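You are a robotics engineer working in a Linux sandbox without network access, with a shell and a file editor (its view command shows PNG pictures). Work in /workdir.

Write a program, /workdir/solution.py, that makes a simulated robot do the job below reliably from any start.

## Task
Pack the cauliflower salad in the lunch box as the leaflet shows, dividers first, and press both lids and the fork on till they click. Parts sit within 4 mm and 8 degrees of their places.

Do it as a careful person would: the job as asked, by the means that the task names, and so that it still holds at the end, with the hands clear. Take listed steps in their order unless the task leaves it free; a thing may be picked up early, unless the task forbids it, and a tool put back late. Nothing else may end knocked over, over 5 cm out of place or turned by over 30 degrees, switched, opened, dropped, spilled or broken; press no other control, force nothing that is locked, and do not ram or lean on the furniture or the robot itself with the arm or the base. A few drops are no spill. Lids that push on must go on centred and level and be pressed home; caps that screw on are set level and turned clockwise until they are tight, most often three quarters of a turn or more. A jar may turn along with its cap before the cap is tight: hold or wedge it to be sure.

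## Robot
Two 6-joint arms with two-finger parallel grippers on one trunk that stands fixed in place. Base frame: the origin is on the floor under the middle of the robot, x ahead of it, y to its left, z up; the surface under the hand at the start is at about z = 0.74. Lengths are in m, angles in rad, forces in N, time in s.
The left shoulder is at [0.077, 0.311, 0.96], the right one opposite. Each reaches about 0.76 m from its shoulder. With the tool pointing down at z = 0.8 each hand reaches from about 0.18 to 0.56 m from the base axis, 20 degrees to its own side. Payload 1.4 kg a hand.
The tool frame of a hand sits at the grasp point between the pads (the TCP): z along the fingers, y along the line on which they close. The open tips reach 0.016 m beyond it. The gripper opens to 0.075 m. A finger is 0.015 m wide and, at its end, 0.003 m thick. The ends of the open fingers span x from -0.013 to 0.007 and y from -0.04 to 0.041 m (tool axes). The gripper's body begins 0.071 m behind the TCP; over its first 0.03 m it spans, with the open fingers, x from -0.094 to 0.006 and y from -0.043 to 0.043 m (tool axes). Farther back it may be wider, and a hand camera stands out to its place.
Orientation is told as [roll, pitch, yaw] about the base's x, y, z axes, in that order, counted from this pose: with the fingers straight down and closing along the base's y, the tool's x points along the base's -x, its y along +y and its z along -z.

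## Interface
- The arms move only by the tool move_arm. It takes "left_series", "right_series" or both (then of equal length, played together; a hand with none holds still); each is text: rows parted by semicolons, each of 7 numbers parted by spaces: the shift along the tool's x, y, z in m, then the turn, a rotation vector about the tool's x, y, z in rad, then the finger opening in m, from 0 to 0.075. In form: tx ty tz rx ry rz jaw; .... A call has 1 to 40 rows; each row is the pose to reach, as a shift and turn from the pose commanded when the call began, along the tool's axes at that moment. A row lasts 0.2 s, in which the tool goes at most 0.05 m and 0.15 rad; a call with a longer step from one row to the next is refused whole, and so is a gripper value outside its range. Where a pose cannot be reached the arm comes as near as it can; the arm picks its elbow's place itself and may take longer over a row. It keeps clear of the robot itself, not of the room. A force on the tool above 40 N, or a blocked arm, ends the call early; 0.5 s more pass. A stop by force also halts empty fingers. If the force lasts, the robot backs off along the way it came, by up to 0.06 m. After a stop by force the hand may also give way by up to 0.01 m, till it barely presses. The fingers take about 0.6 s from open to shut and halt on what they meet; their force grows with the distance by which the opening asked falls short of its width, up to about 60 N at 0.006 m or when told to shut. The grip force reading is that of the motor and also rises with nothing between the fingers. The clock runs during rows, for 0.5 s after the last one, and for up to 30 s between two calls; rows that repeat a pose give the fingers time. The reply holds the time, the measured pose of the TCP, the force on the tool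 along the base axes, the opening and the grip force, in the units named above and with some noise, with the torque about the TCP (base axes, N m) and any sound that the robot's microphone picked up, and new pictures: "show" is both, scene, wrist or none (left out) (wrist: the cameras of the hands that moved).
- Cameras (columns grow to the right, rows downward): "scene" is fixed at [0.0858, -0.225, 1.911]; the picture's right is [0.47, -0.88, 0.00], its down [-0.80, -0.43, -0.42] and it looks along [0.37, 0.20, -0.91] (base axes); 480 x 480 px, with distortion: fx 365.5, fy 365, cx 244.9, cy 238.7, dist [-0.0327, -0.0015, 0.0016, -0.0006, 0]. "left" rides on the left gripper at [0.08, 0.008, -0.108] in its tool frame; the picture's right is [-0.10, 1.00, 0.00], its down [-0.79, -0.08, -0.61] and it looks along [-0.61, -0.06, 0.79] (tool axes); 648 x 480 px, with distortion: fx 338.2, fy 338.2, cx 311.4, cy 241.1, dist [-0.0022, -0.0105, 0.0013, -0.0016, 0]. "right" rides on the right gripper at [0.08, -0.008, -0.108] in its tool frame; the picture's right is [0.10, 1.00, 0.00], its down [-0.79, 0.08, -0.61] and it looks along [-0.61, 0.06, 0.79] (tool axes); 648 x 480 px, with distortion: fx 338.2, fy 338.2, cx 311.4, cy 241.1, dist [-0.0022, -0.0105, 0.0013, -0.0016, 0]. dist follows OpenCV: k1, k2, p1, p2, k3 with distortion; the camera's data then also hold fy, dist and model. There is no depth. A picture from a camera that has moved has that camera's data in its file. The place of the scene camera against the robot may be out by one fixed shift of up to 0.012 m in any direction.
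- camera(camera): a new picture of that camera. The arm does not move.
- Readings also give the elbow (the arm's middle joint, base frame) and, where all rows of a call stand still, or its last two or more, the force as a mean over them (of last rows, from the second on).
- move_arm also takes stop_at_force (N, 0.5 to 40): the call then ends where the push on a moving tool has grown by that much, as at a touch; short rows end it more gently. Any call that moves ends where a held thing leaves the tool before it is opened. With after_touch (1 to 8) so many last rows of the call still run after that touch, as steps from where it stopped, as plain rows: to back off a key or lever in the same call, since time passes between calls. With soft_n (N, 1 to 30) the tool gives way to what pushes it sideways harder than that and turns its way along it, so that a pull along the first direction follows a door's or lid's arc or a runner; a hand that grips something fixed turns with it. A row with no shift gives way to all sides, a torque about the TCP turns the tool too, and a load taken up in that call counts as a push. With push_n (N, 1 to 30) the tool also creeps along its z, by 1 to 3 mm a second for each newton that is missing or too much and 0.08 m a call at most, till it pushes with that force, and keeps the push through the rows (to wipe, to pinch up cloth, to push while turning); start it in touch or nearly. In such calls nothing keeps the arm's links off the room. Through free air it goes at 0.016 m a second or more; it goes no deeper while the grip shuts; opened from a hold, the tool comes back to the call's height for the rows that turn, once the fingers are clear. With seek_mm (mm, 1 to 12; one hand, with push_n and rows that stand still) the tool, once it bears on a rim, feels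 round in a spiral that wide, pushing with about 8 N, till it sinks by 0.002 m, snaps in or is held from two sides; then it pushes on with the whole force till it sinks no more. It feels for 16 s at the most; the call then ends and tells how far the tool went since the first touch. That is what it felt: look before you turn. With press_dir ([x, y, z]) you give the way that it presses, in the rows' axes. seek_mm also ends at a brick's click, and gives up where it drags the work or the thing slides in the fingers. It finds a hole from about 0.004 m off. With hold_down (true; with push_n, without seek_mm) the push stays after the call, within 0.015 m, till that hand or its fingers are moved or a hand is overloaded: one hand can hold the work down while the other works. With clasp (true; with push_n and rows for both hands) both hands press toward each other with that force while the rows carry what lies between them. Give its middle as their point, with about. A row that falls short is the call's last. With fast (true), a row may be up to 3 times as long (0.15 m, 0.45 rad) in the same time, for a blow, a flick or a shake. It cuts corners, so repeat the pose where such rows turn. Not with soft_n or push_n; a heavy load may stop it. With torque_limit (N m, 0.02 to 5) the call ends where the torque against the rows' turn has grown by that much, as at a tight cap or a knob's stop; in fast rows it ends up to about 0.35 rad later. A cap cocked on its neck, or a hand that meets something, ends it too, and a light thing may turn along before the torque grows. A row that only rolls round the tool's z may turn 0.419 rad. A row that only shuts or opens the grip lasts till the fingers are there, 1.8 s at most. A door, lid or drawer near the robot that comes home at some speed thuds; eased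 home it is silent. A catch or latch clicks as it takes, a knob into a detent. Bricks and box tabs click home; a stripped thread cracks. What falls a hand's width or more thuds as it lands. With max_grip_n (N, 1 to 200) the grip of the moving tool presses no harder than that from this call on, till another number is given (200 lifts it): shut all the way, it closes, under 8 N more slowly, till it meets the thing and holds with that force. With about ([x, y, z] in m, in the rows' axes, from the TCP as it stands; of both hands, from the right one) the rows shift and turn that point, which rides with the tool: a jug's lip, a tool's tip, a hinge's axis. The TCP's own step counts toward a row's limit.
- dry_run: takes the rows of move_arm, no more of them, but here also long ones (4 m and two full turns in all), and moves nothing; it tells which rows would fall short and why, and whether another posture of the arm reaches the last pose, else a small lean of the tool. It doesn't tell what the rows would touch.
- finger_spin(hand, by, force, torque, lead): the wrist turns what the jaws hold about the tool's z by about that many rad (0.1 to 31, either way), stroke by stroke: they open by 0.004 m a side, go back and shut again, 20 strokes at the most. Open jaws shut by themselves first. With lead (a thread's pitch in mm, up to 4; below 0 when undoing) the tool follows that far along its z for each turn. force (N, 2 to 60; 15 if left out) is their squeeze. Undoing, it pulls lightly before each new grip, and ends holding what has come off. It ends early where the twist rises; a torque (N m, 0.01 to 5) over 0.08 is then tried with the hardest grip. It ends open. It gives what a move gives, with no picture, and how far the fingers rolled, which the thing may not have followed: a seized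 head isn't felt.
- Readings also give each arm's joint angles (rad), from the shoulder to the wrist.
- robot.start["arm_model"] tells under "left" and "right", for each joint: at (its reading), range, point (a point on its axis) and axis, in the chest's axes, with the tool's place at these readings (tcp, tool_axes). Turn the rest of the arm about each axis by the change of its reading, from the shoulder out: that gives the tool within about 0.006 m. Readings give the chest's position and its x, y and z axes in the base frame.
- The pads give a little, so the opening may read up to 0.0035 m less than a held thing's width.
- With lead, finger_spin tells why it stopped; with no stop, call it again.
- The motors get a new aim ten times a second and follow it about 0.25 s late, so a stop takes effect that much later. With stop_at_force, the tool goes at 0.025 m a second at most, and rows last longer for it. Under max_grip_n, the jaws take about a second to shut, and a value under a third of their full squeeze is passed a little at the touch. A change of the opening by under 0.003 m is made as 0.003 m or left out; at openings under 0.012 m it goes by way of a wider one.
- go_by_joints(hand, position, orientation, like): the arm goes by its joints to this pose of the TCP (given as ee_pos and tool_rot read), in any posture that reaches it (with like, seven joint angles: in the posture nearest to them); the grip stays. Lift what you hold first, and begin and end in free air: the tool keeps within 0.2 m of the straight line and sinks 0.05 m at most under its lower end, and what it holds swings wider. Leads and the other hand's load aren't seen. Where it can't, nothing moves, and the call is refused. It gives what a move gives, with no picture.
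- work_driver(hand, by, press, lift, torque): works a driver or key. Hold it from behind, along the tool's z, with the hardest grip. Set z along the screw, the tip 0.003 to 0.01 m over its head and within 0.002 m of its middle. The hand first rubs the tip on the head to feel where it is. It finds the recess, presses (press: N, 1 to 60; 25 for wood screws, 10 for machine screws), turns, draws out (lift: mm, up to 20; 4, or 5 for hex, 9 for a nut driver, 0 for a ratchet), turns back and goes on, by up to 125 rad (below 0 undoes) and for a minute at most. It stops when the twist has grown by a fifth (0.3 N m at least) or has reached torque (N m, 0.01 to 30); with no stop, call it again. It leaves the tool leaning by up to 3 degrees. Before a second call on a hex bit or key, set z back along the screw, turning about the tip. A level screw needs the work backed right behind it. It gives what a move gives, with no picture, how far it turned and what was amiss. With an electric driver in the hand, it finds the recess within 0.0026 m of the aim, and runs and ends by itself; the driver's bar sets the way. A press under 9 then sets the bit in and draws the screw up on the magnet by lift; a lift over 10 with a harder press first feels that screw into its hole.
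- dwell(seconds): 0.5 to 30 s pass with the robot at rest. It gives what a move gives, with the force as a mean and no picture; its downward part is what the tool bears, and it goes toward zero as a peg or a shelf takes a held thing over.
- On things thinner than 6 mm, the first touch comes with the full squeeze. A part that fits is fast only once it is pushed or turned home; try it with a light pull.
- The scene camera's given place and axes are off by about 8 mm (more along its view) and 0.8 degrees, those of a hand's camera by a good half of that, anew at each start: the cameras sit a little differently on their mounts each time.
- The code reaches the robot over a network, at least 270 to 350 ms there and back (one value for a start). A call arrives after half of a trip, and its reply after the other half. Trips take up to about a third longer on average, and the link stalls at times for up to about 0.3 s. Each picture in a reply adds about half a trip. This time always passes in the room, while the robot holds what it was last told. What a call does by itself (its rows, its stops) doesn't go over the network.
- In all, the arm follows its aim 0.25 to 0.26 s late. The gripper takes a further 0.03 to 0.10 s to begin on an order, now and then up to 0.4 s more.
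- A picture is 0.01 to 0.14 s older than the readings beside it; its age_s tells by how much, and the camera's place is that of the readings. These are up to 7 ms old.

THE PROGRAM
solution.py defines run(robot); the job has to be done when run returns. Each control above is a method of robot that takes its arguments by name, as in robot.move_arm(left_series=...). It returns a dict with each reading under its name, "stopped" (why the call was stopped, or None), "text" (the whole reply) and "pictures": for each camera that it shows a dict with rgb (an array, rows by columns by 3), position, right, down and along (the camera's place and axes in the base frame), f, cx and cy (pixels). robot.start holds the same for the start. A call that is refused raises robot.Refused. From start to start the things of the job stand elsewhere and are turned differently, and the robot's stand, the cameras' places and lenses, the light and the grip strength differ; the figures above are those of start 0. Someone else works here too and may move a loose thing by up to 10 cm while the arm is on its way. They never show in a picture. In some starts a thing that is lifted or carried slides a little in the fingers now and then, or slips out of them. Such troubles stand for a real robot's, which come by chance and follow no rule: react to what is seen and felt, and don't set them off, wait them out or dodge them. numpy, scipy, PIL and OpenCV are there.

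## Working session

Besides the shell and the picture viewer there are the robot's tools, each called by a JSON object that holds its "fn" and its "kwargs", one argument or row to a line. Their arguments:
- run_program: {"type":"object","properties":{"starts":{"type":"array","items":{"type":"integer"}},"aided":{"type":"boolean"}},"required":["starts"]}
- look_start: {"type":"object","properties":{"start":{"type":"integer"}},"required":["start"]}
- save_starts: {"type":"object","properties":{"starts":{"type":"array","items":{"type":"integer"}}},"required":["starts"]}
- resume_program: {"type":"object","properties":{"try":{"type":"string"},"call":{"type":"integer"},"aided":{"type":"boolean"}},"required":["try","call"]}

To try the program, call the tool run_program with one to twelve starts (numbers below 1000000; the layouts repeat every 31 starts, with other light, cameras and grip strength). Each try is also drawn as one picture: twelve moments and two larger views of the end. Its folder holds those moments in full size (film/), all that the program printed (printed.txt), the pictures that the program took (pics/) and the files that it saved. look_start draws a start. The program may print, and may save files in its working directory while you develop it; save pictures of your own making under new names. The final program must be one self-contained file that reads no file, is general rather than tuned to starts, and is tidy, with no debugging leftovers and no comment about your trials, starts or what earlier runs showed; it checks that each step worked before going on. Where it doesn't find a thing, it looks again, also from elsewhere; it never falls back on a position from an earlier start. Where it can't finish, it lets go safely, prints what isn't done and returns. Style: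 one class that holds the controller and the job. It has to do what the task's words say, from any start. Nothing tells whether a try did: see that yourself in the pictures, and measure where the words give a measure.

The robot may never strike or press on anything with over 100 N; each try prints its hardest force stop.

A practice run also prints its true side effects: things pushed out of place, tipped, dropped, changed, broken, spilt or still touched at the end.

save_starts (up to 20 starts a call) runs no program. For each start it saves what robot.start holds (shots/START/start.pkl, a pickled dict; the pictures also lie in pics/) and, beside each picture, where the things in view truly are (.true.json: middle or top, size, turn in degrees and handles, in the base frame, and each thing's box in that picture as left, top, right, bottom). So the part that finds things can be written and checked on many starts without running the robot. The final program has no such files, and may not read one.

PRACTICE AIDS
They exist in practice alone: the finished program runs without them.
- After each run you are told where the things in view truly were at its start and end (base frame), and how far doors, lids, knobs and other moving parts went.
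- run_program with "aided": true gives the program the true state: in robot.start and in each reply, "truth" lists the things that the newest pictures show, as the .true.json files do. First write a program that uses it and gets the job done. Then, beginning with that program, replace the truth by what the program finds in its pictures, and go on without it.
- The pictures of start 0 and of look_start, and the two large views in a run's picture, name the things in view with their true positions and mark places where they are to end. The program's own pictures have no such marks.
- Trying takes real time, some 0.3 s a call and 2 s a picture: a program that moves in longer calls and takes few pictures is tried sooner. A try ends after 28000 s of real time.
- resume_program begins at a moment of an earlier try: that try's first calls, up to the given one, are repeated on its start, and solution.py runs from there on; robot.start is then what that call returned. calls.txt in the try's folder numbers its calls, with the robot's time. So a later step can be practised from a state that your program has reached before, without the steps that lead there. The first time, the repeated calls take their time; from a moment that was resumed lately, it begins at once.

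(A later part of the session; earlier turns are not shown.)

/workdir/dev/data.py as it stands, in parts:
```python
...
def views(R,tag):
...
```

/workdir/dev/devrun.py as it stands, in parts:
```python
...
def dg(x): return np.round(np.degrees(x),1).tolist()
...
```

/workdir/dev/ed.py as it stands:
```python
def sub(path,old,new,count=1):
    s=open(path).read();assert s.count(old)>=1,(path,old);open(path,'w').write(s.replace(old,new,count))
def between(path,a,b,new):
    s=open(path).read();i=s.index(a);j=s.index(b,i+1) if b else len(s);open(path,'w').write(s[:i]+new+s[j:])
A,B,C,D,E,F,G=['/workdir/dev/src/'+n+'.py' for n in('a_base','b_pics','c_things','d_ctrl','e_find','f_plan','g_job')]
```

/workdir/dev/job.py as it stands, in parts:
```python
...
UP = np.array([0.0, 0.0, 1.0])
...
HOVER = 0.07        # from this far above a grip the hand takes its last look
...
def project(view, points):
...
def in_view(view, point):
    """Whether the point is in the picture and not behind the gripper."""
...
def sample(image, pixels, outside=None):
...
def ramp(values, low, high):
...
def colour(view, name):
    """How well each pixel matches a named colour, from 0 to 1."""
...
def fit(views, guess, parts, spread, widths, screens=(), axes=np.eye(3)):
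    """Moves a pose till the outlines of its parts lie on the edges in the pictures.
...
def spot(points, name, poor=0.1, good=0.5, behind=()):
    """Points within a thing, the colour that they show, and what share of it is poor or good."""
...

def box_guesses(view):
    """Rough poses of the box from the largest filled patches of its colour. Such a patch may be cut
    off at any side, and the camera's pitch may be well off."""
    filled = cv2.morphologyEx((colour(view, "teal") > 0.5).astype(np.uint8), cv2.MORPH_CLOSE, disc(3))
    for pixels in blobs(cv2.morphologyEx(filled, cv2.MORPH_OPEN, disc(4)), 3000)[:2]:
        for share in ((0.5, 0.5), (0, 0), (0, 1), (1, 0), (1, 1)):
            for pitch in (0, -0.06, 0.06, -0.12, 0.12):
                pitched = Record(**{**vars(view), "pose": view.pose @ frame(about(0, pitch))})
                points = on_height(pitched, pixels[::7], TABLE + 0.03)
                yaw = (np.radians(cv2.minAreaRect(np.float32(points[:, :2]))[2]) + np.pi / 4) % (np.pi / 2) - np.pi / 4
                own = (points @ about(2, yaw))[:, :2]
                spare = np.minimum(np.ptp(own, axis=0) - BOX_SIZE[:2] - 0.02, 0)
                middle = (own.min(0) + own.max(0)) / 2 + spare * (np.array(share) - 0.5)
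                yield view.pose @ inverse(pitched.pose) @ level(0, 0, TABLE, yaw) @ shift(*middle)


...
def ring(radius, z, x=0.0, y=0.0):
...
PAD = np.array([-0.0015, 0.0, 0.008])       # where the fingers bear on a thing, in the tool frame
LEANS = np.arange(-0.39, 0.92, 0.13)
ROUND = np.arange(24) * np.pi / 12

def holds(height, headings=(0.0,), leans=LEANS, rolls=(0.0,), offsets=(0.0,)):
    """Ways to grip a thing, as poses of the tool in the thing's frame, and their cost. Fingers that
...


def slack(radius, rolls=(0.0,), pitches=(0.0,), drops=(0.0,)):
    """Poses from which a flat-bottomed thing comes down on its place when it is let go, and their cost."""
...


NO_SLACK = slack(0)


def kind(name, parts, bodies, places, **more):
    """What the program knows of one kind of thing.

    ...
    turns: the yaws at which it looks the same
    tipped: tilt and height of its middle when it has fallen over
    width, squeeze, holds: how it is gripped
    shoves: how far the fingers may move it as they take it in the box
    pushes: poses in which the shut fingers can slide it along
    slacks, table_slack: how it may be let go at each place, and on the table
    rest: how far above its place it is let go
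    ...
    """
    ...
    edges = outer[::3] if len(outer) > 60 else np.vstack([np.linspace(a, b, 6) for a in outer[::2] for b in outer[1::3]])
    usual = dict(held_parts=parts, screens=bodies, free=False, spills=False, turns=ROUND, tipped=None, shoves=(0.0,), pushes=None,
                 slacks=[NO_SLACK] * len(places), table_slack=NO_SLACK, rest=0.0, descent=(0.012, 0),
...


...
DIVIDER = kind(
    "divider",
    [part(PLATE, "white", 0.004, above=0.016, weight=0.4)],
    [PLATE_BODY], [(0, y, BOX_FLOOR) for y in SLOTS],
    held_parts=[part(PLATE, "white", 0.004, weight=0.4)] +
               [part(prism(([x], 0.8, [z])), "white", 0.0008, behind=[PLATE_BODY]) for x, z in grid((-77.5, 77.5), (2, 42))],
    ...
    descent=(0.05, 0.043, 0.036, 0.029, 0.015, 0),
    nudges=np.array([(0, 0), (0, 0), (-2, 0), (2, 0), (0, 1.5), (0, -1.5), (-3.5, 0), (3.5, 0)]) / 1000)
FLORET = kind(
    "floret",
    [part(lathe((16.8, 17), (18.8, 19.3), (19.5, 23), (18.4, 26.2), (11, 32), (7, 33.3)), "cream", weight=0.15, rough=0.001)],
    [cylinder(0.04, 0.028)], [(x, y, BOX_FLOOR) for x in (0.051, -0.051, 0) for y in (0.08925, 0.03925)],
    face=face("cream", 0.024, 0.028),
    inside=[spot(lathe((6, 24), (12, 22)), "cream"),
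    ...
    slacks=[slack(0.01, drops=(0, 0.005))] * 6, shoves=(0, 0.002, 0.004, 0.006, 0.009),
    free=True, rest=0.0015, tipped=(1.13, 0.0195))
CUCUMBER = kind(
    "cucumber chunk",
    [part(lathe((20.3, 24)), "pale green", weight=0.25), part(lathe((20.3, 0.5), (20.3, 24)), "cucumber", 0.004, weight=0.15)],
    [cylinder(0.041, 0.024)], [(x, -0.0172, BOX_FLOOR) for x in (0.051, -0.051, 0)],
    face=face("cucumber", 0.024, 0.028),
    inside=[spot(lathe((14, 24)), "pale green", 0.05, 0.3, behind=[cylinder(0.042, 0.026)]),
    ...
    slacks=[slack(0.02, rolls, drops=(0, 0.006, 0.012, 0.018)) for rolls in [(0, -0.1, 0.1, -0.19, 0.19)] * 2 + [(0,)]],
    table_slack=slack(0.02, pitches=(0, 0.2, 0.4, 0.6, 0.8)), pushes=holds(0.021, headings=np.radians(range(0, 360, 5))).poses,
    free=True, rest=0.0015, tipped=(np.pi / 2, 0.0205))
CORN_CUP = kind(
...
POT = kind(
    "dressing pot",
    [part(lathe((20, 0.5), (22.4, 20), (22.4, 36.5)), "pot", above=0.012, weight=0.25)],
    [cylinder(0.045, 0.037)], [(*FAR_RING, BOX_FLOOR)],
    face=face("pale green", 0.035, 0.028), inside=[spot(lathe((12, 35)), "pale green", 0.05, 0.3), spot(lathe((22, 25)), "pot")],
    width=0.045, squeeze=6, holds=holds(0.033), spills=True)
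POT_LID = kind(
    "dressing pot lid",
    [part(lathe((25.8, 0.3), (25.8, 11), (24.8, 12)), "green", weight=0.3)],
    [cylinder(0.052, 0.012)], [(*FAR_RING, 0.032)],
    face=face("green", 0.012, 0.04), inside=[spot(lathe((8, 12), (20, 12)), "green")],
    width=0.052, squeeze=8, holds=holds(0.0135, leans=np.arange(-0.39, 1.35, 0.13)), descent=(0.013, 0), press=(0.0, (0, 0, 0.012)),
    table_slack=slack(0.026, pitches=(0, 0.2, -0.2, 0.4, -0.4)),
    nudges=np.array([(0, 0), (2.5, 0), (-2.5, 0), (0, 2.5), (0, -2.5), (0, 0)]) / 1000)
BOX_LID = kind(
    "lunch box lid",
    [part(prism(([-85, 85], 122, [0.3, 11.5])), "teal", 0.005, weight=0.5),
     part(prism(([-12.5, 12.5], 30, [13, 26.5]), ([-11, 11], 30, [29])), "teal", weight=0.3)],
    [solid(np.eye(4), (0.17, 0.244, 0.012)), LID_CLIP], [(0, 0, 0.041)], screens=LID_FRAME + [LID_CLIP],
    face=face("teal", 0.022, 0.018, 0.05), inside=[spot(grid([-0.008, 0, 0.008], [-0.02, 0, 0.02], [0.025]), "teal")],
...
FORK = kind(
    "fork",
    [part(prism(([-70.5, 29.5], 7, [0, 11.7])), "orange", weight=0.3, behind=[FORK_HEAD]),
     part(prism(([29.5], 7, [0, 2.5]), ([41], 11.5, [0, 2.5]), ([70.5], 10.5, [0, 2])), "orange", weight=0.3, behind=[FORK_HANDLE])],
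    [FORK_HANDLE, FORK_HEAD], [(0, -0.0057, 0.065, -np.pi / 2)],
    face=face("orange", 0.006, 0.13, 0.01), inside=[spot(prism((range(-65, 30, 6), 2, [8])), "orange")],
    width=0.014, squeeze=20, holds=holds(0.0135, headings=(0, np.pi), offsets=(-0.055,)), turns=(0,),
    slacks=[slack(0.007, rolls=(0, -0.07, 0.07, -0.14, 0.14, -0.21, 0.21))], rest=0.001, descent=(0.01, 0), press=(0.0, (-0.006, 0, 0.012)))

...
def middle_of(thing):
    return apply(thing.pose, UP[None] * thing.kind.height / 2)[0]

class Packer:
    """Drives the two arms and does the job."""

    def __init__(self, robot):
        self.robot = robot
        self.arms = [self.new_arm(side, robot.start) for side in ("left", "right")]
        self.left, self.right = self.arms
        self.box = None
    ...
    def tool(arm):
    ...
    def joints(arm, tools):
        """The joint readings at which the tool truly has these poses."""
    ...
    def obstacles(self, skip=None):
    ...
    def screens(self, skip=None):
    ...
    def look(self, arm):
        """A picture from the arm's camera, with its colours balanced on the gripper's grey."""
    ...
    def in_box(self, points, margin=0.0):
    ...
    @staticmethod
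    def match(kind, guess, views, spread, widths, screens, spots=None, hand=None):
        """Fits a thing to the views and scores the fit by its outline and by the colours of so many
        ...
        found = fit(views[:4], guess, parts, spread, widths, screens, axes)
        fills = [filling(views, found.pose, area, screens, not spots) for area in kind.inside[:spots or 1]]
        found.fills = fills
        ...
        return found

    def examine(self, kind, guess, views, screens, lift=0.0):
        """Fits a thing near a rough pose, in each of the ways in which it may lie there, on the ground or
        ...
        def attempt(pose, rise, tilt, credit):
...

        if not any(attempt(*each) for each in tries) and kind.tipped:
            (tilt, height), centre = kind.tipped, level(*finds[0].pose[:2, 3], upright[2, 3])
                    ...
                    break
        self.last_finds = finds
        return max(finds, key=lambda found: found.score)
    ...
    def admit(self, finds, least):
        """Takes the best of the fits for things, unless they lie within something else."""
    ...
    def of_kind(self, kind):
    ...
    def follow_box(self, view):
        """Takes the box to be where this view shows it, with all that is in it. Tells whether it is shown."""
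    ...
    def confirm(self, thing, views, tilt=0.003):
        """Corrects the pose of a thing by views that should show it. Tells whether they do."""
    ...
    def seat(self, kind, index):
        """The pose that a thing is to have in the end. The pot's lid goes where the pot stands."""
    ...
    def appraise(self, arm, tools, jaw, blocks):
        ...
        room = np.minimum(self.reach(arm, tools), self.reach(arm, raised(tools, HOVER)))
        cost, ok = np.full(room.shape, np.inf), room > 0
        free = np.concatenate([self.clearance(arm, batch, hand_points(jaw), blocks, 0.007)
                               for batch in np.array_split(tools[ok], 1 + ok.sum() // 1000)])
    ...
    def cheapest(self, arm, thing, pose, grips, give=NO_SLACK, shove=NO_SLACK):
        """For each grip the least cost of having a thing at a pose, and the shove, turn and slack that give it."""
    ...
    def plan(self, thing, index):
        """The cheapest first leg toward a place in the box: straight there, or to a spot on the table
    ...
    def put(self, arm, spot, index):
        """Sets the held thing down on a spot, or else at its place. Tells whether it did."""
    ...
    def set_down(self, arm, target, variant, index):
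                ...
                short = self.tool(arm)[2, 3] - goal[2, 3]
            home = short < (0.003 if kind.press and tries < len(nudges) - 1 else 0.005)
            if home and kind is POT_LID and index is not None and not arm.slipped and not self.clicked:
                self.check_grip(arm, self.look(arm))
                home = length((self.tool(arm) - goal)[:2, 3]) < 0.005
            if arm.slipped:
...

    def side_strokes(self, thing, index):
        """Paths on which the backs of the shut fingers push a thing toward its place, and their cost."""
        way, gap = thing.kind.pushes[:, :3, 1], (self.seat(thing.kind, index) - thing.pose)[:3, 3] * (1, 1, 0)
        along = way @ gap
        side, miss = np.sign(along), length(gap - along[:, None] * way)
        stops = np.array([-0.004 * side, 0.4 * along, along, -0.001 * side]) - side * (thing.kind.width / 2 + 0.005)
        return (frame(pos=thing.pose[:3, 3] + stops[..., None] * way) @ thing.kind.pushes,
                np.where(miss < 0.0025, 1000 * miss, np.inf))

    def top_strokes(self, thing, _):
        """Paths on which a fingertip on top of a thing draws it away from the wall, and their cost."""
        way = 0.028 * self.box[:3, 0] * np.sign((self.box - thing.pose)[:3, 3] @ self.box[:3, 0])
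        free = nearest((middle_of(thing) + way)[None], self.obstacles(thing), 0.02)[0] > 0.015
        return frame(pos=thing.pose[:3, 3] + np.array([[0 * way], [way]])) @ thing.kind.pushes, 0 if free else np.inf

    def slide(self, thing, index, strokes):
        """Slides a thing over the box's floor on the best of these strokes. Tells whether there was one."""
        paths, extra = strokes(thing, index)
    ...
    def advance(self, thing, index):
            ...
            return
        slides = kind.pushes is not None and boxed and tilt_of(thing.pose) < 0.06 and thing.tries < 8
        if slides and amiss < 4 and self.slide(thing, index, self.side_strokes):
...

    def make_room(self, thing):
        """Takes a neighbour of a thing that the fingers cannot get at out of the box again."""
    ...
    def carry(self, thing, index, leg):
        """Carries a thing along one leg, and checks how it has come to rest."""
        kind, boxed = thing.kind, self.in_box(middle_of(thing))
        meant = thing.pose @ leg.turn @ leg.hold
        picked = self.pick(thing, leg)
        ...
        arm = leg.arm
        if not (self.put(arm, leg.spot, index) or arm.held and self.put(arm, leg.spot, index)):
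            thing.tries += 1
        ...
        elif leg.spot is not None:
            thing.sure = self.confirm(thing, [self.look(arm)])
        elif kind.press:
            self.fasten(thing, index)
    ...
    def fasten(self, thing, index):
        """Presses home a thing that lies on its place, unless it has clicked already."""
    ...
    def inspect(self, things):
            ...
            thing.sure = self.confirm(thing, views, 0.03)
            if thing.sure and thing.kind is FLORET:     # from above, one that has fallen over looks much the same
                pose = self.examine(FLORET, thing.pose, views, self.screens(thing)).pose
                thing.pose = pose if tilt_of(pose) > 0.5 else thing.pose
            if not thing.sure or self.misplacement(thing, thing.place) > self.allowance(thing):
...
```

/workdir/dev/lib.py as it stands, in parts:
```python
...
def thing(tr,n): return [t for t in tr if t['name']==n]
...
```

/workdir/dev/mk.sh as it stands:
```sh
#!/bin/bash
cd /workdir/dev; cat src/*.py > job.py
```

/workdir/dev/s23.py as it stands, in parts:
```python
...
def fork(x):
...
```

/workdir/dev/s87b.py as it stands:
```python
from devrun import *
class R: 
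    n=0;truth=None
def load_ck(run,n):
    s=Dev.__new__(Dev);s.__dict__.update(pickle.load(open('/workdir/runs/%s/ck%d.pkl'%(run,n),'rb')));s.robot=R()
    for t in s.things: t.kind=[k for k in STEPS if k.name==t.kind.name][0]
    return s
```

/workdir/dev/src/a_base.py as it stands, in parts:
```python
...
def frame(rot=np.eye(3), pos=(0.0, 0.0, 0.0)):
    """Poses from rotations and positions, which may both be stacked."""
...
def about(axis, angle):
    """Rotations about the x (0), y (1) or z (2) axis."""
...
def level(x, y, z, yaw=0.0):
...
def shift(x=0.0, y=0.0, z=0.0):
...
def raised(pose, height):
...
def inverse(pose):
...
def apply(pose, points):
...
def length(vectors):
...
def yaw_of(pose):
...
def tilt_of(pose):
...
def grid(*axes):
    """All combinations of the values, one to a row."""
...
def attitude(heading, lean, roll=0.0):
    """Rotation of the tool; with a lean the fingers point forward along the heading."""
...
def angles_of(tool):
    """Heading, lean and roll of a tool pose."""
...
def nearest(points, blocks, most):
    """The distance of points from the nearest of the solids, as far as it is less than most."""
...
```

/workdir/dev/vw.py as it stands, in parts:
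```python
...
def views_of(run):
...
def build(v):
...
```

```bash
cd /workdir/dev && cat > e_.py <<'EOF'
from ed import *
between(C,'def holds(height','def slack(','''def rolled(height, *angles):
    """Poses of a thing of this height that is rolled about its middle."""
    return shift(z=height / 2) @ frame(about(0, np.array(angles, float))) @ shift(z=-height / 2)


def toppled(tilt, height, middle):
    """Poses of a round thing that has fallen over; a point on its axis, at middle, then lies at this height."""
    return frame(about(2, ROUND[::3]) @ about(1, tilt), height * UP) @ shift(z=-middle)


def holds(height, headings=(0.0,), leans=LEANS, rolls=(0.0,), offsets=(0.0,), sides=rolled(0, 0)):
    """Ways to grip a thing from these sides, as poses of the tool in the thing's frame, and their cost.
    Fingers that lean far aim a little short and low."""
    along, heading, lean, roll = grid(offsets, headings, leans, rolls).T
    rot = attitude(heading, lean, roll)
    aim = np.c_[along - 0.004 * ramp(lean, 0.65, 0.9), 0 * along, height - 0.009 * ramp(lean, 1.15, 1.55)]
    return Record(poses=(sides[:, None] @ frame(rot, aim - rot @ PAD)).reshape(-1, 4, 4),
                  cost=np.tile(np.abs(roll) + 20 * np.abs(along - offsets[0]), len(sides)))


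''')
sub(C,'''NO_SLACK = slack(0)
''','''NO_SLACK = slack(0)
PUSHES = holds(-0.003, headings=np.radians(range(0, 360, 5))).poses     # shut fingers, from the top of a thing
''')
sub(C,'''    tipped: tilt and height of its middle when it has fallen over
''','''    falls: the poses in which it may lie when it has fallen over
''')
sub(C,'''    pushes: poses in which the shut fingers can slide it along
''','')
sub(C,'''turns=ROUND, tipped=None, shoves=(0.0,), pushes=None,''','''turns=ROUND, falls=(), shoves=(0.0,),''')
sub(C,'''tipped=(1.13, 0.0195))''','''falls=toppled(1.13, 0.0195, 0.02))''')
sub(C,''' pushes=holds(0.021, headings=np.radians(range(0, 360, 5))).poses,
    free=True, rest=0.0015, tipped=(np.pi / 2, 0.0205))''','''
    free=True, rest=0.0015, falls=toppled(np.pi / 2, 0.0205, 0.0144))''')
sub(C,'''    nudges=np.array([(0, 0), (0, 0), (-2, 0), (2, 0), (0, 1.5), (0, -1.5), (-3.5, 0), (3.5, 0)]) / 1000)''',
'''    nudges=np.array([(0, 0), (0, 0), (0, -1.5), (0, 1.5), (-2, 0), (2, 0), (0, -3), (0, 3), (-3.5, 0), (3.5, 0)]) / 1000)''')
sub(C,'''    width=0.052, squeeze=8, holds=holds(0.0135, leans=np.arange(-0.39, 1.35, 0.13)), descent=(0.013, 0), press=(0.0, (0, 0, 0.012)),
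    table_slack=slack(0.026, pitches=(0, 0.2, -0.2, 0.4, -0.4)),
''','''    width=0.052, squeeze=8, holds=holds(0.0135, leans=np.arange(-0.39, 1.35, 0.13), sides=rolled(0.012, 0, np.pi)),
    table_slack=slack(0.026, pitches=(0, 0.2, -0.2, 0.4, -0.4, 1.15, -1.15), drops=(0, 0.025, 0.035, 0.045)),
    descent=(0.013, 0), press=(0.0, (0, 0, 0.012)),
''')
sub(C,'''    width=0.014, squeeze=20, holds=holds(0.0135, headings=(0, np.pi), offsets=(-0.055,)), turns=(0,),
    slacks=[slack(0.007, rolls=(0, -0.07, 0.07, -0.14, 0.14, -0.21, 0.21))], rest=0.001, descent=(0.01, 0), press=(0.0, (-0.006, 0, 0.012)))''',
'''    falls=np.vstack([level(0, 0, 0, turn) @ rolled(0.0117, 0.45, -0.45, np.pi / 2, -np.pi / 2, np.pi) for turn in (0, np.pi)]),
    width=0.014, squeeze=20, turns=(0,),
    holds=holds(0.0135, headings=(0, np.pi), offsets=(-0.055,), sides=rolled(0.0117, *ROUND[::6])),
    slacks=[slack(0.007, rolls=(0, -0.07, 0.07, -0.14, 0.14, -0.21, 0.21))],
    table_slack=slack(0.007, rolls=(0, 0.55, -0.55, 2.1, -2.1), drops=(0, 0.004, 0.008, 0.012)),
    rest=0.001, descent=(0.01, 0), nudges=np.zeros((4, 2)), press=(0.0, (-0.006, 0, 0.012)))''')
sub(B,'''def box_guesses(view):''','''def hollow(views, pose):
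    """Whether the pot's lid shows its open side at the top of this pose. The wall inside its rim is
    then much darker than the rim."""
    shades = [1.0]
    for view in views:
        rim, wall = (project(view, apply(pose, ring(radius, 0.012))) for radius in (0.024, 0.0205))
        free = (sample(view.gripper, rim, outside=1.0) + sample(view.gripper, wall, outside=1.0) == 0) & (sample(colour(view, "green"), rim) > 0.5)
        shades += list(sample(view.image, wall)[free, 1] / sample(view.image, rim)[free, 1])
    return np.percentile(shades, 20)


def box_guesses(view):''')
between(E,'''    def match(kind''','''        fills = [''','''    def match(kind, guess, views, spread, widths, screens, spots=None):
        """Fits a thing to the views and scores the fit by its outline and by the colours of so many
        spots, or leniently by the first."""
        found = fit(views[:4], guess, kind.parts, spread, widths, screens)
''')
between(E,'''        if not any(attempt(*each) for each in tries) and kind.tipped:''','''        self.last_finds''','''        if not any(attempt(*each) for each in tries):
            best = max(finds, key=lambda found: found.score).pose @ shift(z=kind.height / 2)
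            for fall in kind.falls:
                pose = level(*best[:3, 3], yaw_of(best)) @ shift(z=-kind.height / 2) @ fall
                if attempt(pose, 0.003 + lift / 10, 0.15, 0.9) or max(found.score for found in finds) < 0.1:
                    break
''')
EOF
python e_.py && ./mk.sh && cat > s118.py <<'EOF'
from vw import *
import multiprocessing as mp
def one(run):
    out=[]
    for v in views_of(run):
        for n,P,pl,h in v.things:
            if n!='dressing pot lid' or h or pl is not None: continue
            T=[t for t in v.reply.get('truth') or [] if t['name']==n]
            if not T or length(v.pose[:3,3]-T[0]['centre'])>.33: continue
            view=build(v)
            if not in_view(view,np.array(T[0]['centre'])) or 10<T[0]['tilt']<170: continue
            f=Packer.match(POT_LID,level(*(np.array(T[0]['centre'])-(0,0,.006))),[view],[.006,.006,.0015,.003,.003,1e-3],(20,12,6,4),[])
            if f.score>.25: out.append((T[0]['tilt']>90,round(float(hollow([view],f.pose)),2),round(float(f.score),2),run,v.n))
    return out
runs=[r.split('/')[-1] for r in sorted(glob.glob('/workdir/runs/03[3589]_*'))]
R=sum(mp.Pool(4).map(one,runs),[])
for flag in (False,True):
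    X=sorted([r[1:] for r in R if r[0]==flag]);print(flag,len(X),np.percentile([x[0] for x in X],[0,2,10,50,90,98,100]).round(2));print(X[:8] if not flag else X[-8:])
EOF
nproc; OMP_NUM_THREADS=1 python s118.py
```

```text
2
False 141 [0.97 0.98 0.98 1.   1.01 1.02 1.03]
[(0.97, 0.99, '038_start68', 695), (0.97, 0.99, '039_start16', 860), (0.97, 1.0, '039_start12', 507), (0.98, 0.86, '035_start69', 683), (0.98, 0.9, '033_start41', 1048), (0.98, 0.97, '039_start16', 917), (0.98, 0.98, '039_start15', 571), (0.98, 0.99, '033_start39', 548)]
True 39 [0.32 0.33 0.38 0.48 0.51 0.52 0.53]
[(0.5, 0.96, '038_start65', 1392), (0.5, 0.99, '038_start65', 882), (0.51, 0.92, '038_start65', 1490), (0.51, 0.93, '038_start65', 1542), (0.52, 0.9, '038_start65', 1325), (0.52, 0.95, '038_start65', 1131), (0.52, 0.96, '038_start65', 1645), (0.53, 0.92, '038_start65', 886)]
```

```bash
cd /workdir/dev && cat > e_.py <<'EOF'
from ed import *
sub(B,'''    return np.percentile(shades, 20)
''','''    return np.percentile(shades, 20) < 0.75
''')
sub(B,'''        free = (sample(view.gripper, rim, outside=1.0) + sample(view.gripper, wall, outside=1.0) == 0) & (sample(colour(view, "green"), rim) > 0.5)
''','''        free = sample(view.gripper, rim, outside=1.0) + sample(view.gripper, wall, outside=1.0) == 0
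        free &= sample(colour(view, "green"), rim) > 0.5
''')
sub(E,'''        found = fit(views[:4], guess, kind.parts, spread, widths, screens)
''','''        found = fit(views[:4], guess, kind.parts, spread, widths, screens)
        if kind is POT_LID:
            sides = sorted(found.pose @ rolled(kind.height, 0, np.pi), key=tilt_of)
            found.pose = sides[1] if hollow(views[:4], sides[0]) else sides[0]
''')
sub(F,'''        cost, ok = np.full(room.shape, np.inf), room > 0
''','''        cost, ok = np.full(room.shape, np.inf), (room > 0) & (np.abs(tools[..., 2, 1]) < 0.9)
''')
sub(F,'''            home = short < (0.003 if kind.press and tries < len(nudges) - 1 else 0.005)
''','''            home = short < (0.003 if kind.press and tries < len(nudges) - 1 else 0.005)
            if kind is FORK and index is not None:      # it would roll over on the lip of its clip
                home &= abs((self.tool(arm) - goal)[:3, 3] @ target[:3, 1]) < 0.002
''')
between(F,'''    def side_strokes(''','''    def slide(''','''    def side_strokes(self, thing, index):
        """Paths on which the backs of the shut fingers push a thing toward its place, and their cost."""
        way, gap = PUSHES[:, :3, 1], (self.seat(thing.kind, index) - thing.pose)[:3, 3] * (1, 1, 0)
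        along = way @ gap
        side, miss = np.sign(along), length(gap - along[:, None] * way)
        stops = np.array([-0.004 * side, 0.4 * along, along, -0.001 * side]) - side * (thing.kind.width / 2 + 0.005)
        return frame(pos=top_of(thing) + stops[..., None] * way) @ PUSHES, np.where(miss < 0.0025, 1000 * miss, np.inf)

    def top_strokes(self, thing, _):
        """Paths on which a fingertip on top of a thing draws it to where there is more room, and their
        cost. One that may roll is touched behind its top."""
        ways = ring(0.028, 0)[::5] @ self.box[:3, :3].T
        room = nearest(middle_of(thing) + ways, self.obstacles(thing), 0.05)
        way, rolls = ways[room.argmax()], thing.kind is FLORET or tilt_of(thing.pose) > 0.5
        return frame(pos=top_of(thing) + np.array([[-0.25 * rolls * way], [way]])) @ PUSHES, 0 if room.max() > 0.015 else np.inf

''')
sub(C,'''    return apply(thing.pose, UP[None] * thing.kind.height / 2)[0]
''','''    return apply(thing.pose, UP[None] * thing.kind.height / 2)[0]


def top_of(thing):
    """The point over the middle of a thing's outline, at its greatest height."""
    points = apply(thing.pose, thing.kind.edges)
    return np.r_[points[:, :2].mean(0), points[:, 2].max()]

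''')
between(G,'''        slides = kind.pushes is not None''','''    def make_room''','''        slides, upright = kind.free and boxed and thing.tries < 8, tilt_of(thing.pose) < 0.06
        if slides and kind is CUCUMBER and upright and amiss < 4 and self.slide(thing, index, self.side_strokes):
            return
        leg = self.plan(thing, index)
        slides &= kind is CUCUMBER or not upright or thing.tries > 4
        if leg:
            self.carry(thing, index, leg)
        elif kind.press and amiss < 1.2:
            self.fasten(thing, index)
        elif not (slides and self.slide(thing, index, self.top_strokes)):
            thing.sure, thing.tries = False, thing.tries + 1
            if boxed:
                self.make_room(thing)

''')
sub(G,'''        kind, boxed = thing.kind, self.in_box(middle_of(thing))
        meant =''','''        kind, boxed, fallen = thing.kind, self.in_box(middle_of(thing)), tilt_of(thing.pose) > 0.5
        meant =''')
sub(G,'''        if not (self.put(arm, leg.spot, index) or arm.held and self.put(arm, leg.spot, index)):''',
'''        if not any(arm.held and self.put(arm, leg.spot, index) for _ in range(5 if kind is DIVIDER else 2)):''')
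sub(G,'''            thing.sure = self.confirm(thing, [self.look(arm)])
        elif kind.press''','''            thing.sure = not fallen and self.confirm(thing, [self.look(arm)])
        elif kind.press''')
sub(G,'''            if thing.sure and thing.kind is FLORET:     # from above, one that has fallen over looks much the same
                pose = self.examine(FLORET, thing.pose, views, self.screens(thing)).pose
                thing.pose = pose if tilt_of(pose) > 0.5 else thing.pose''','''            if thing.sure and thing.kind in (FLORET, FORK):     # one that has fallen over looks much the same
                pose = self.examine(thing.kind, thing.pose, views, self.screens(thing)).pose
                thing.pose = pose if tilt_of(pose) > (0.5 if thing.kind is FLORET else 0.3) else thing.pose''')
EOF
python e_.py && ./mk.sh && cat > s119.py <<'EOF'
"""fork hypotheses on all three-view looks"""
from vw import *
from s87b import *
import multiprocessing as mp,re
def one(run):
    out=[];txt=open('/workdir/runs/%s/printed.txt'%run).read()
    ends=[int(m) for m in re.findall(r'^(\d+)   confirm fork 3',txt,re.M)]
    ends+=[int(m) for m in re.findall(r'STUDY fork.*\n(?:.*admit.*\n)*(\d+)   studied',txt)]
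    if not ends: return out
    V=views_of(run);cks=sorted(int(f.split('ck')[-1][:-4]) for f in glob.glob('/workdir/runs/%s/ck*.pkl'%run))
    for e in sorted(ends)[:5]:
        s=load_ck(run,max(c for c in cks if c<e));vs=[v for v in V if v.n<=e][-3:];views=[build(v) for v in vs]
        s.box=vs[0].box;t=s.of_kind(FORK)[0];t.pose=[P for n,P,pl,h in vs[0].things if n=='fork'][0]
        for x,(n,P,pl,h) in zip(s.things,vs[0].things):
            if n==x.kind.name: x.pose=P
        if s.in_box(t.pose[:3,3]):
            for w in views: s.follow_box(w);w.box=s.box
            for w in views: w.pose=s.box@inverse(w.box)@w.pose
        if tilt_of(t.pose)>.1: t.pose=level(*t.pose[:3,3],yaw_of(t.pose))
        Packer.confirm(s,t,views,.03)
        f=s.examine(FORK,t.pose,views,s.screens(t))
        roll=lambda P:int(np.degrees(np.arctan2(P[2,1],P[2,2])))
        out.append('%s %d %s best %.2f r%d | '%(run,e,'box' if s.in_box(t.pose[:3,3]) else 'tab',f.score,roll(f.pose))+' '.join('%.2f/%d'%(g.score,roll(g.pose)) for g in s.last_finds if g.score>.3))
    return out
runs=[r.split('/')[-1] for r in sorted(glob.glob('/workdir/runs/03[3589]_*'))]
for r in sum(mp.Pool(2).map(one,runs),[]): print(r)
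EOF
OMP_NUM_THREADS=1 python s119.py | grep -v "^0   "
```

```text
033_start39 674 box best 0.84 r6 | 0.84/6 0.82/9 0.75/-33 0.66/89 0.66/-95 0.75/-178 0.54/20 0.46/-25 0.55/87 0.58/-73 0.49/-170
033_start41 1168 box best 0.82 r6 | 0.82/6 0.80/12 0.63/-31 0.63/87 0.67/-96 0.74/-178 0.50/21 0.57/-17 0.50/88 0.58/-73 0.45/-170
035_start42 851 box best 0.83 r6 | 0.83/6 0.76/23 0.61/-28 0.66/88 0.64/-94 0.74/-174 0.47/26 0.52/-25 0.53/87 0.54/-81 0.46/-171
035_start67 689 box best 0.82 r6 | 0.82/6 0.79/21 0.64/-32 0.67/87 0.67/-94 0.75/-177 0.52/27 0.49/-27 0.57/86 0.56/-71 0.48/-166
035_start69 811 tab best 0.87 r0 | 0.87/0 0.58/0 0.65/22 0.76/-11 0.67/90 0.59/-92 0.62/167 0.54/13 0.60/-15 0.47/90 0.61/-101 0.53/-173
035_start69 817 tab best 0.89 r0 | 0.89/0
035_start69 823 tab best 0.89 r0 | 0.89/0
035_start69 829 tab best 0.89 r0 | 0.89/0
035_start69 835 tab best 0.85 r0 | 0.85/0 0.54/0 0.61/30 0.76/-11 0.66/89 0.59/-93 0.61/166 0.53/14 0.60/-17 0.48/90 0.57/-102 0.49/-172
038_start100 960 tab best 0.90 r0 | 0.90/0
038_start100 989 tab best 0.91 r0 | 0.91/0
038_start100 1028 box best 0.70 r2 | 0.70/2 0.67/25 0.67/-15 0.56/89 0.62/-89 0.64/-175 0.57/14 0.52/-15 0.61/86 0.55/-79 0.51/-178
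038_start62 831 box best 0.81 r7 | 0.81/7 0.79/11 0.65/-34 0.65/89 0.69/-94 0.74/-178 0.53/21 0.55/-22 0.58/84 0.58/-74 0.49/-168
038_start63 632 box best 0.81 r5 | 0.81/5 0.72/22 0.72/-23 0.59/88 0.61/-95 0.69/-176 0.60/13 0.44/-29 0.56/96 0.51/-73 0.52/-178
038_start66 769 box best 0.84 r6 | 0.84/6 0.81/20 0.64/-34 0.68/88 0.66/-94 0.77/-177 0.51/27 0.52/-26 0.54/86 0.56/-71 0.46/-170
038_start68 823 tab best 0.89 r0 | 0.89/0
038_start68 854 tab best 0.89 r0 | 0.89/0
038_start68 889 tab best 0.89 r0 | 0.89/0
038_start68 910 tab best 0.90 r0 | 0.90/0
038_start68 946 tab best 0.89 r0 | 0.89/0
039_start12 675 box best 0.77 r5 | 0.77/5 0.71/22 0.61/-27 0.57/89 0.60/-94 0.65/-176 0.55/15 0.46/-26 0.57/95 0.48/-70 0.50/-178
039_start13 635 tab best 0.89 r0 | 0.89/0
039_start13 674 box best 0.85 r5 | 0.85/5 0.81/12 0.64/-28 0.64/91 0.68/-96 0.75/-178 0.51/19 0.53/-17 0.53/89 0.57/-72 0.47/-172
039_start15 721 box best 0.84 r-26 | 0.73/0 0.66/28 0.84/-26 0.59/87 0.69/-99 0.64/-173 0.63/23 0.60/-33 0.62/102 0.40/-81 0.50/178
039_start15 753 box best 0.81 r-90 | 0.58/16 0.65/26 0.64/-41 0.58/94 0.81/-90 0.61/-165 0.50/28 0.49/-22 0.56/86 0.51/-74 0.42/-167
039_start15 784 box best 0.81 r-90 | 0.61/17 0.68/27 0.67/-37 0.57/95 0.81/-90 0.59/-165 0.52/25 0.49/-23 0.56/85 0.52/-75 0.40/-166
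039_start15 790 box best 0.82 r-90 | 0.61/17 0.67/27 0.68/-38 0.57/94 0.82/-90 0.59/-166 0.51/26 0.49/-22 0.55/85 0.52/-75 0.39/-164
039_start15 822 box best 0.81 r-90 | 0.62/17 0.65/23 0.66/-37 0.57/95 0.81/-90 0.61/-165 0.50/26 0.49/-21 0.55/85 0.52/-76 0.39/-167
039_start16 1079 box best 0.81 r-1 | 0.81/-1 0.71/11 0.68/-10 0.54/88 0.63/-90 0.64/-179 0.59/16 0.52/-18 0.53/91 0.45/-76 0.57/175
039_start17 751 box best 0.83 r5 | 0.83/5 0.73/19 0.63/-24 0.62/88 0.65/-91 0.70/-178 0.56/16 0.47/-23 0.56/95 0.51/-72 0.49/-179
```

```bash
cd /workdir/dev && cat > e_.py <<'EOF'
from ed import *
sub(G,'''(0.5 if thing.kind is FLORET else 0.3)''','''(0.5 if thing.kind is FLORET else min(0.3 + 0.1 * thing.tries, 0.8))''')
EOF
python e_.py && ./mk.sh; for r in 039_start15 039_start14 038_start65; do ls ../runs/$r | grep ck | sed 's/ck//;s/.pkl//' | sort -n | tr '\n' ' '; echo; done; cat > s120.py <<'EOF'
from vw import *
from s87b import *
def show(s,t,index=0):
    t1=time.time();l=Packer.plan(s,t,index)
    if l is None: print('  none',round(time.time()-t1,1));return
    o='  %s cost %.1f t%.1f pick %s'%(l.arm.side,l.cost,time.time()-t1,dg(angles_of(t.pose@l.turn@l.hold)))
    if l.spot is not None:
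        c,(v,)=s.cheapest(l.arm,t,l.spot,l.hold[None],t.kind.table_slack);g=l.spot@v@l.hold
        o+=' spot %s put %s tilt %d low %.1f route %s'%(l.spot[:2,3].round(2),dg(angles_of(g)),np.degrees(tilt_of(v)),1e3*(apply(l.spot@v,t.kind.edges)[:,2].min()-l.spot[2,3]),route(s,t,l,g))
    print(o)
def route(s,t,l,g):
    a=l.arm;q,p=a.q,t.pose;start=raised(t.pose@l.turn@l.hold,HOVER);a.q=s.joints(a,start);a.held,a.grip=t,l.hold
    r=s.route(a,raised(g,HOVER),.015);a.q,a.held=q,None;return r is not None
if __name__=='__main__':
  for run in ('039_start15','039_start12','039_start13','039_start16','039_start17','038_start65','038_start68'):
    cks=sorted(int(f.split('ck')[-1][:-4]) for f in glob.glob('/workdir/runs/%s/ck*.pkl'%run))
    s=load_ck(run,cks[2]);s.things=[t for t in s.things if t.kind in (FORK,POT_LID,BOX_LID,POT,DIVIDER)];print(run,s.box[:2,3].round(2))
    s.of_kind(POT)[0].pose=s.seat(POT,0)
    t=s.of_kind(POT_LID)[0];p=t.pose;t.pose=p@rolled(.012,np.pi)[0];show(s,t);t.pose=s.seat(POT_LID,0)
    s.of_kind(BOX_LID)[0].pose=s.seat(BOX_LID,0)
    t=s.of_kind(FORK)[0];p=t.pose
    for r in (np.pi/2,np.pi): t.pose=p@rolled(.0117,r)[0];show(s,t)
    t.pose=s.seat(FORK,0)@rolled(.0117,-np.pi/2)[0];show(s,t)
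EOF
OMP_NUM_THREADS=1 python s120.py
```

```text
71 98 123 130 162 191 227 267 295 338 378 404 437 465 498 520 544 567 628 634 640 689 753 790 828 865 901 939 971 1005 1038 
71 107 137 166 185 223 244 279 285 291 297 303 309 315 321 327 333 339 345 351 357 363 369 375 381 387 393 399 405 411 417 423 429 435 441 447 453 459 
75 105 248 277 307 331 370 408 451 483 505 550 577 602 634 676 704 728 751 884 1036 1131 1256 1323 1392 1488 1544 
039_start15 [ 0.5  -0.13]
  left cost 15.3 t2.8 pick [-15.0, 44.7, 0.0] spot [0.35 0.  ] put [60.0, -69.4, 0.0] tilt 65 low 45.3 route True
  right cost 12.4 t1.5 pick [-89.4, -0.0, 0.0] spot [0.33 0.  ] put [90.0, -0.0, -30.3] tilt 120 low 2.1 route True
  right cost 15.1 t1.6 pick [90.6, 14.9, -0.0] spot [0.39 0.06] put [-12.9, 7.5, 60.5] tilt 120 low 6.1 route True
  right cost 12.3 t1.5 pick [89.8, 22.5, -0.1] spot [0.33 0.  ] put [78.3, 19.2, 32.3] tilt 120 low 6.1 route True
039_start12 [0.5  0.07]
  left cost 16.8 t2.4 pick [15.0, 44.7, -0.0] spot [0.35 0.26] put [105.0, -69.4, 0.0] tilt 65 low 45.3 route True
  right cost 12.1 t1.6 pick [117.7, 7.4, -0.0] spot [0.39 0.26] put [-3.8, 6.4, 30.5] tilt 120 low 6.1 route True
  left cost 14.0 t1.6 pick [-62.3, 22.3, 0.0] spot [0.39 0.26] put [19.5, 11.1, -61.6] tilt 120 low 6.1 route True
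  left cost 5.7 t1.7 pick [90.2, -0.0, -0.1] spot [0.39 0.26] put [-0.0, 0.0, -58.5] tilt 31 low 5.6 route True
039_start13 [ 0.4  -0.03]
  left cost 15.6 t2.7 pick [75.0, 44.7, 0.0] spot [0.25 0.1 ] put [75.0, -69.4, 0.0] tilt 65 low 45.3 route True
  right cost 6.3 t1.9 pick [104.4, -0.0, -0.0] spot [ 0.29 -0.2 ] put [-0.0, -0.0, 58.5] tilt 31 low 5.6 route True
  right cost 13.3 t1.9 pick [104.4, -0.0, -0.0] spot [ 0.29 -0.2 ] put [-0.0, -0.0, 59.7] tilt 120 low 6.1 route True
  left cost 11.7 t1.9 pick [-88.5, 7.3, -0.3] spot [0.23 0.12] put [-86.2, 6.4, -30.5] tilt 120 low 6.1 route True
039_start16 [ 0.58 -0.03]
  left cost 21.2 t1.9 pick [0.0, 44.7, -0.0] spot [0.45 0.14] put [-135.0, -69.4, 0.0] tilt 65 low 45.3 route True
  left cost 9.0 t1.5 pick [-91.1, 7.4, 0.0] spot [0.43 0.24] put [96.4, 3.9, -58.7] tilt 31 low 5.6 route True
  right cost 15.4 t1.5 pick [88.9, 7.5, -0.0] spot [0.43 0.06] put [96.4, 3.8, -59.9] tilt 120 low 6.1 route True
  none 1.6
039_start17 [ 0.5  -0.03]
  left cost 16.2 t2.3 pick [-60.0, 44.7, -0.0] spot [0.35 0.1 ] put [75.0, -69.4, 0.0] tilt 65 low 45.3 route True
  left cost 7.1 t1.7 pick [-92.0, -0.0, 0.0] spot [0.39 0.16] put [0.0, -0.0, -58.5] tilt 31 low 5.6 route True
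  left cost 14.0 t1.7 pick [-92.0, -0.0, 0.0] spot [0.39 0.16] put [0.0, -0.0, -59.7] tilt 120 low 6.1 route True
  left cost 8.5 t1.7 pick [-89.5, 22.2, 0.0] spot [0.39 0.16] put [-19.3, 11.5, 60.4] tilt 31 low 5.6 route True
038_start65 [ 0.44 -0.11]
  left cost 16.3 t2.5 pick [45.0, 44.7, -0.0] spot [0.3  0.06] put [60.0, -69.4, 0.0] tilt 65 low 45.3 route True
  left cost 6.9 t1.9 pick [-89.6, 0.0, 0.0] spot [0.4  0.08] put [0.0, -0.0, -58.5] tilt 31 low 5.6 route True
  left cost 14.2 t1.8 pick [-89.6, 7.5, 0.0] spot [0.4  0.08] put [6.4, 3.8, -59.9] tilt 120 low 6.1 route True
  right cost 11.8 t1.8 pick [83.9, 22.4, 0.1] spot [0.28 0.06] put [78.3, 19.2, 32.3] tilt 120 low 6.1 route True
038_start68 [ 0.5  -0.03]
  left cost 17.4 t2.3 pick [60.0, 44.7, 0.0] spot [0.35 0.08] put [75.0, -69.4, 0.0] tilt 65 low 45.3 route True
  right cost 12.6 t1.7 pick [-79.2, -0.0, 0.0] spot [ 0.33 -0.18] put [90.0, -0.0, -30.3] tilt 120 low 2.1 route True
  right cost 15.0 t1.6 pick [100.8, 14.9, -0.0] spot [0.39 0.16] put [-12.9, 7.5, 60.5] tilt 120 low 6.1 route True
  left cost 9.0 t1.7 pick [89.8, -7.4, 0.0] spot [0.39 0.16] put [-6.4, -3.9, -58.7] tilt 31 low 9.6 route True
```

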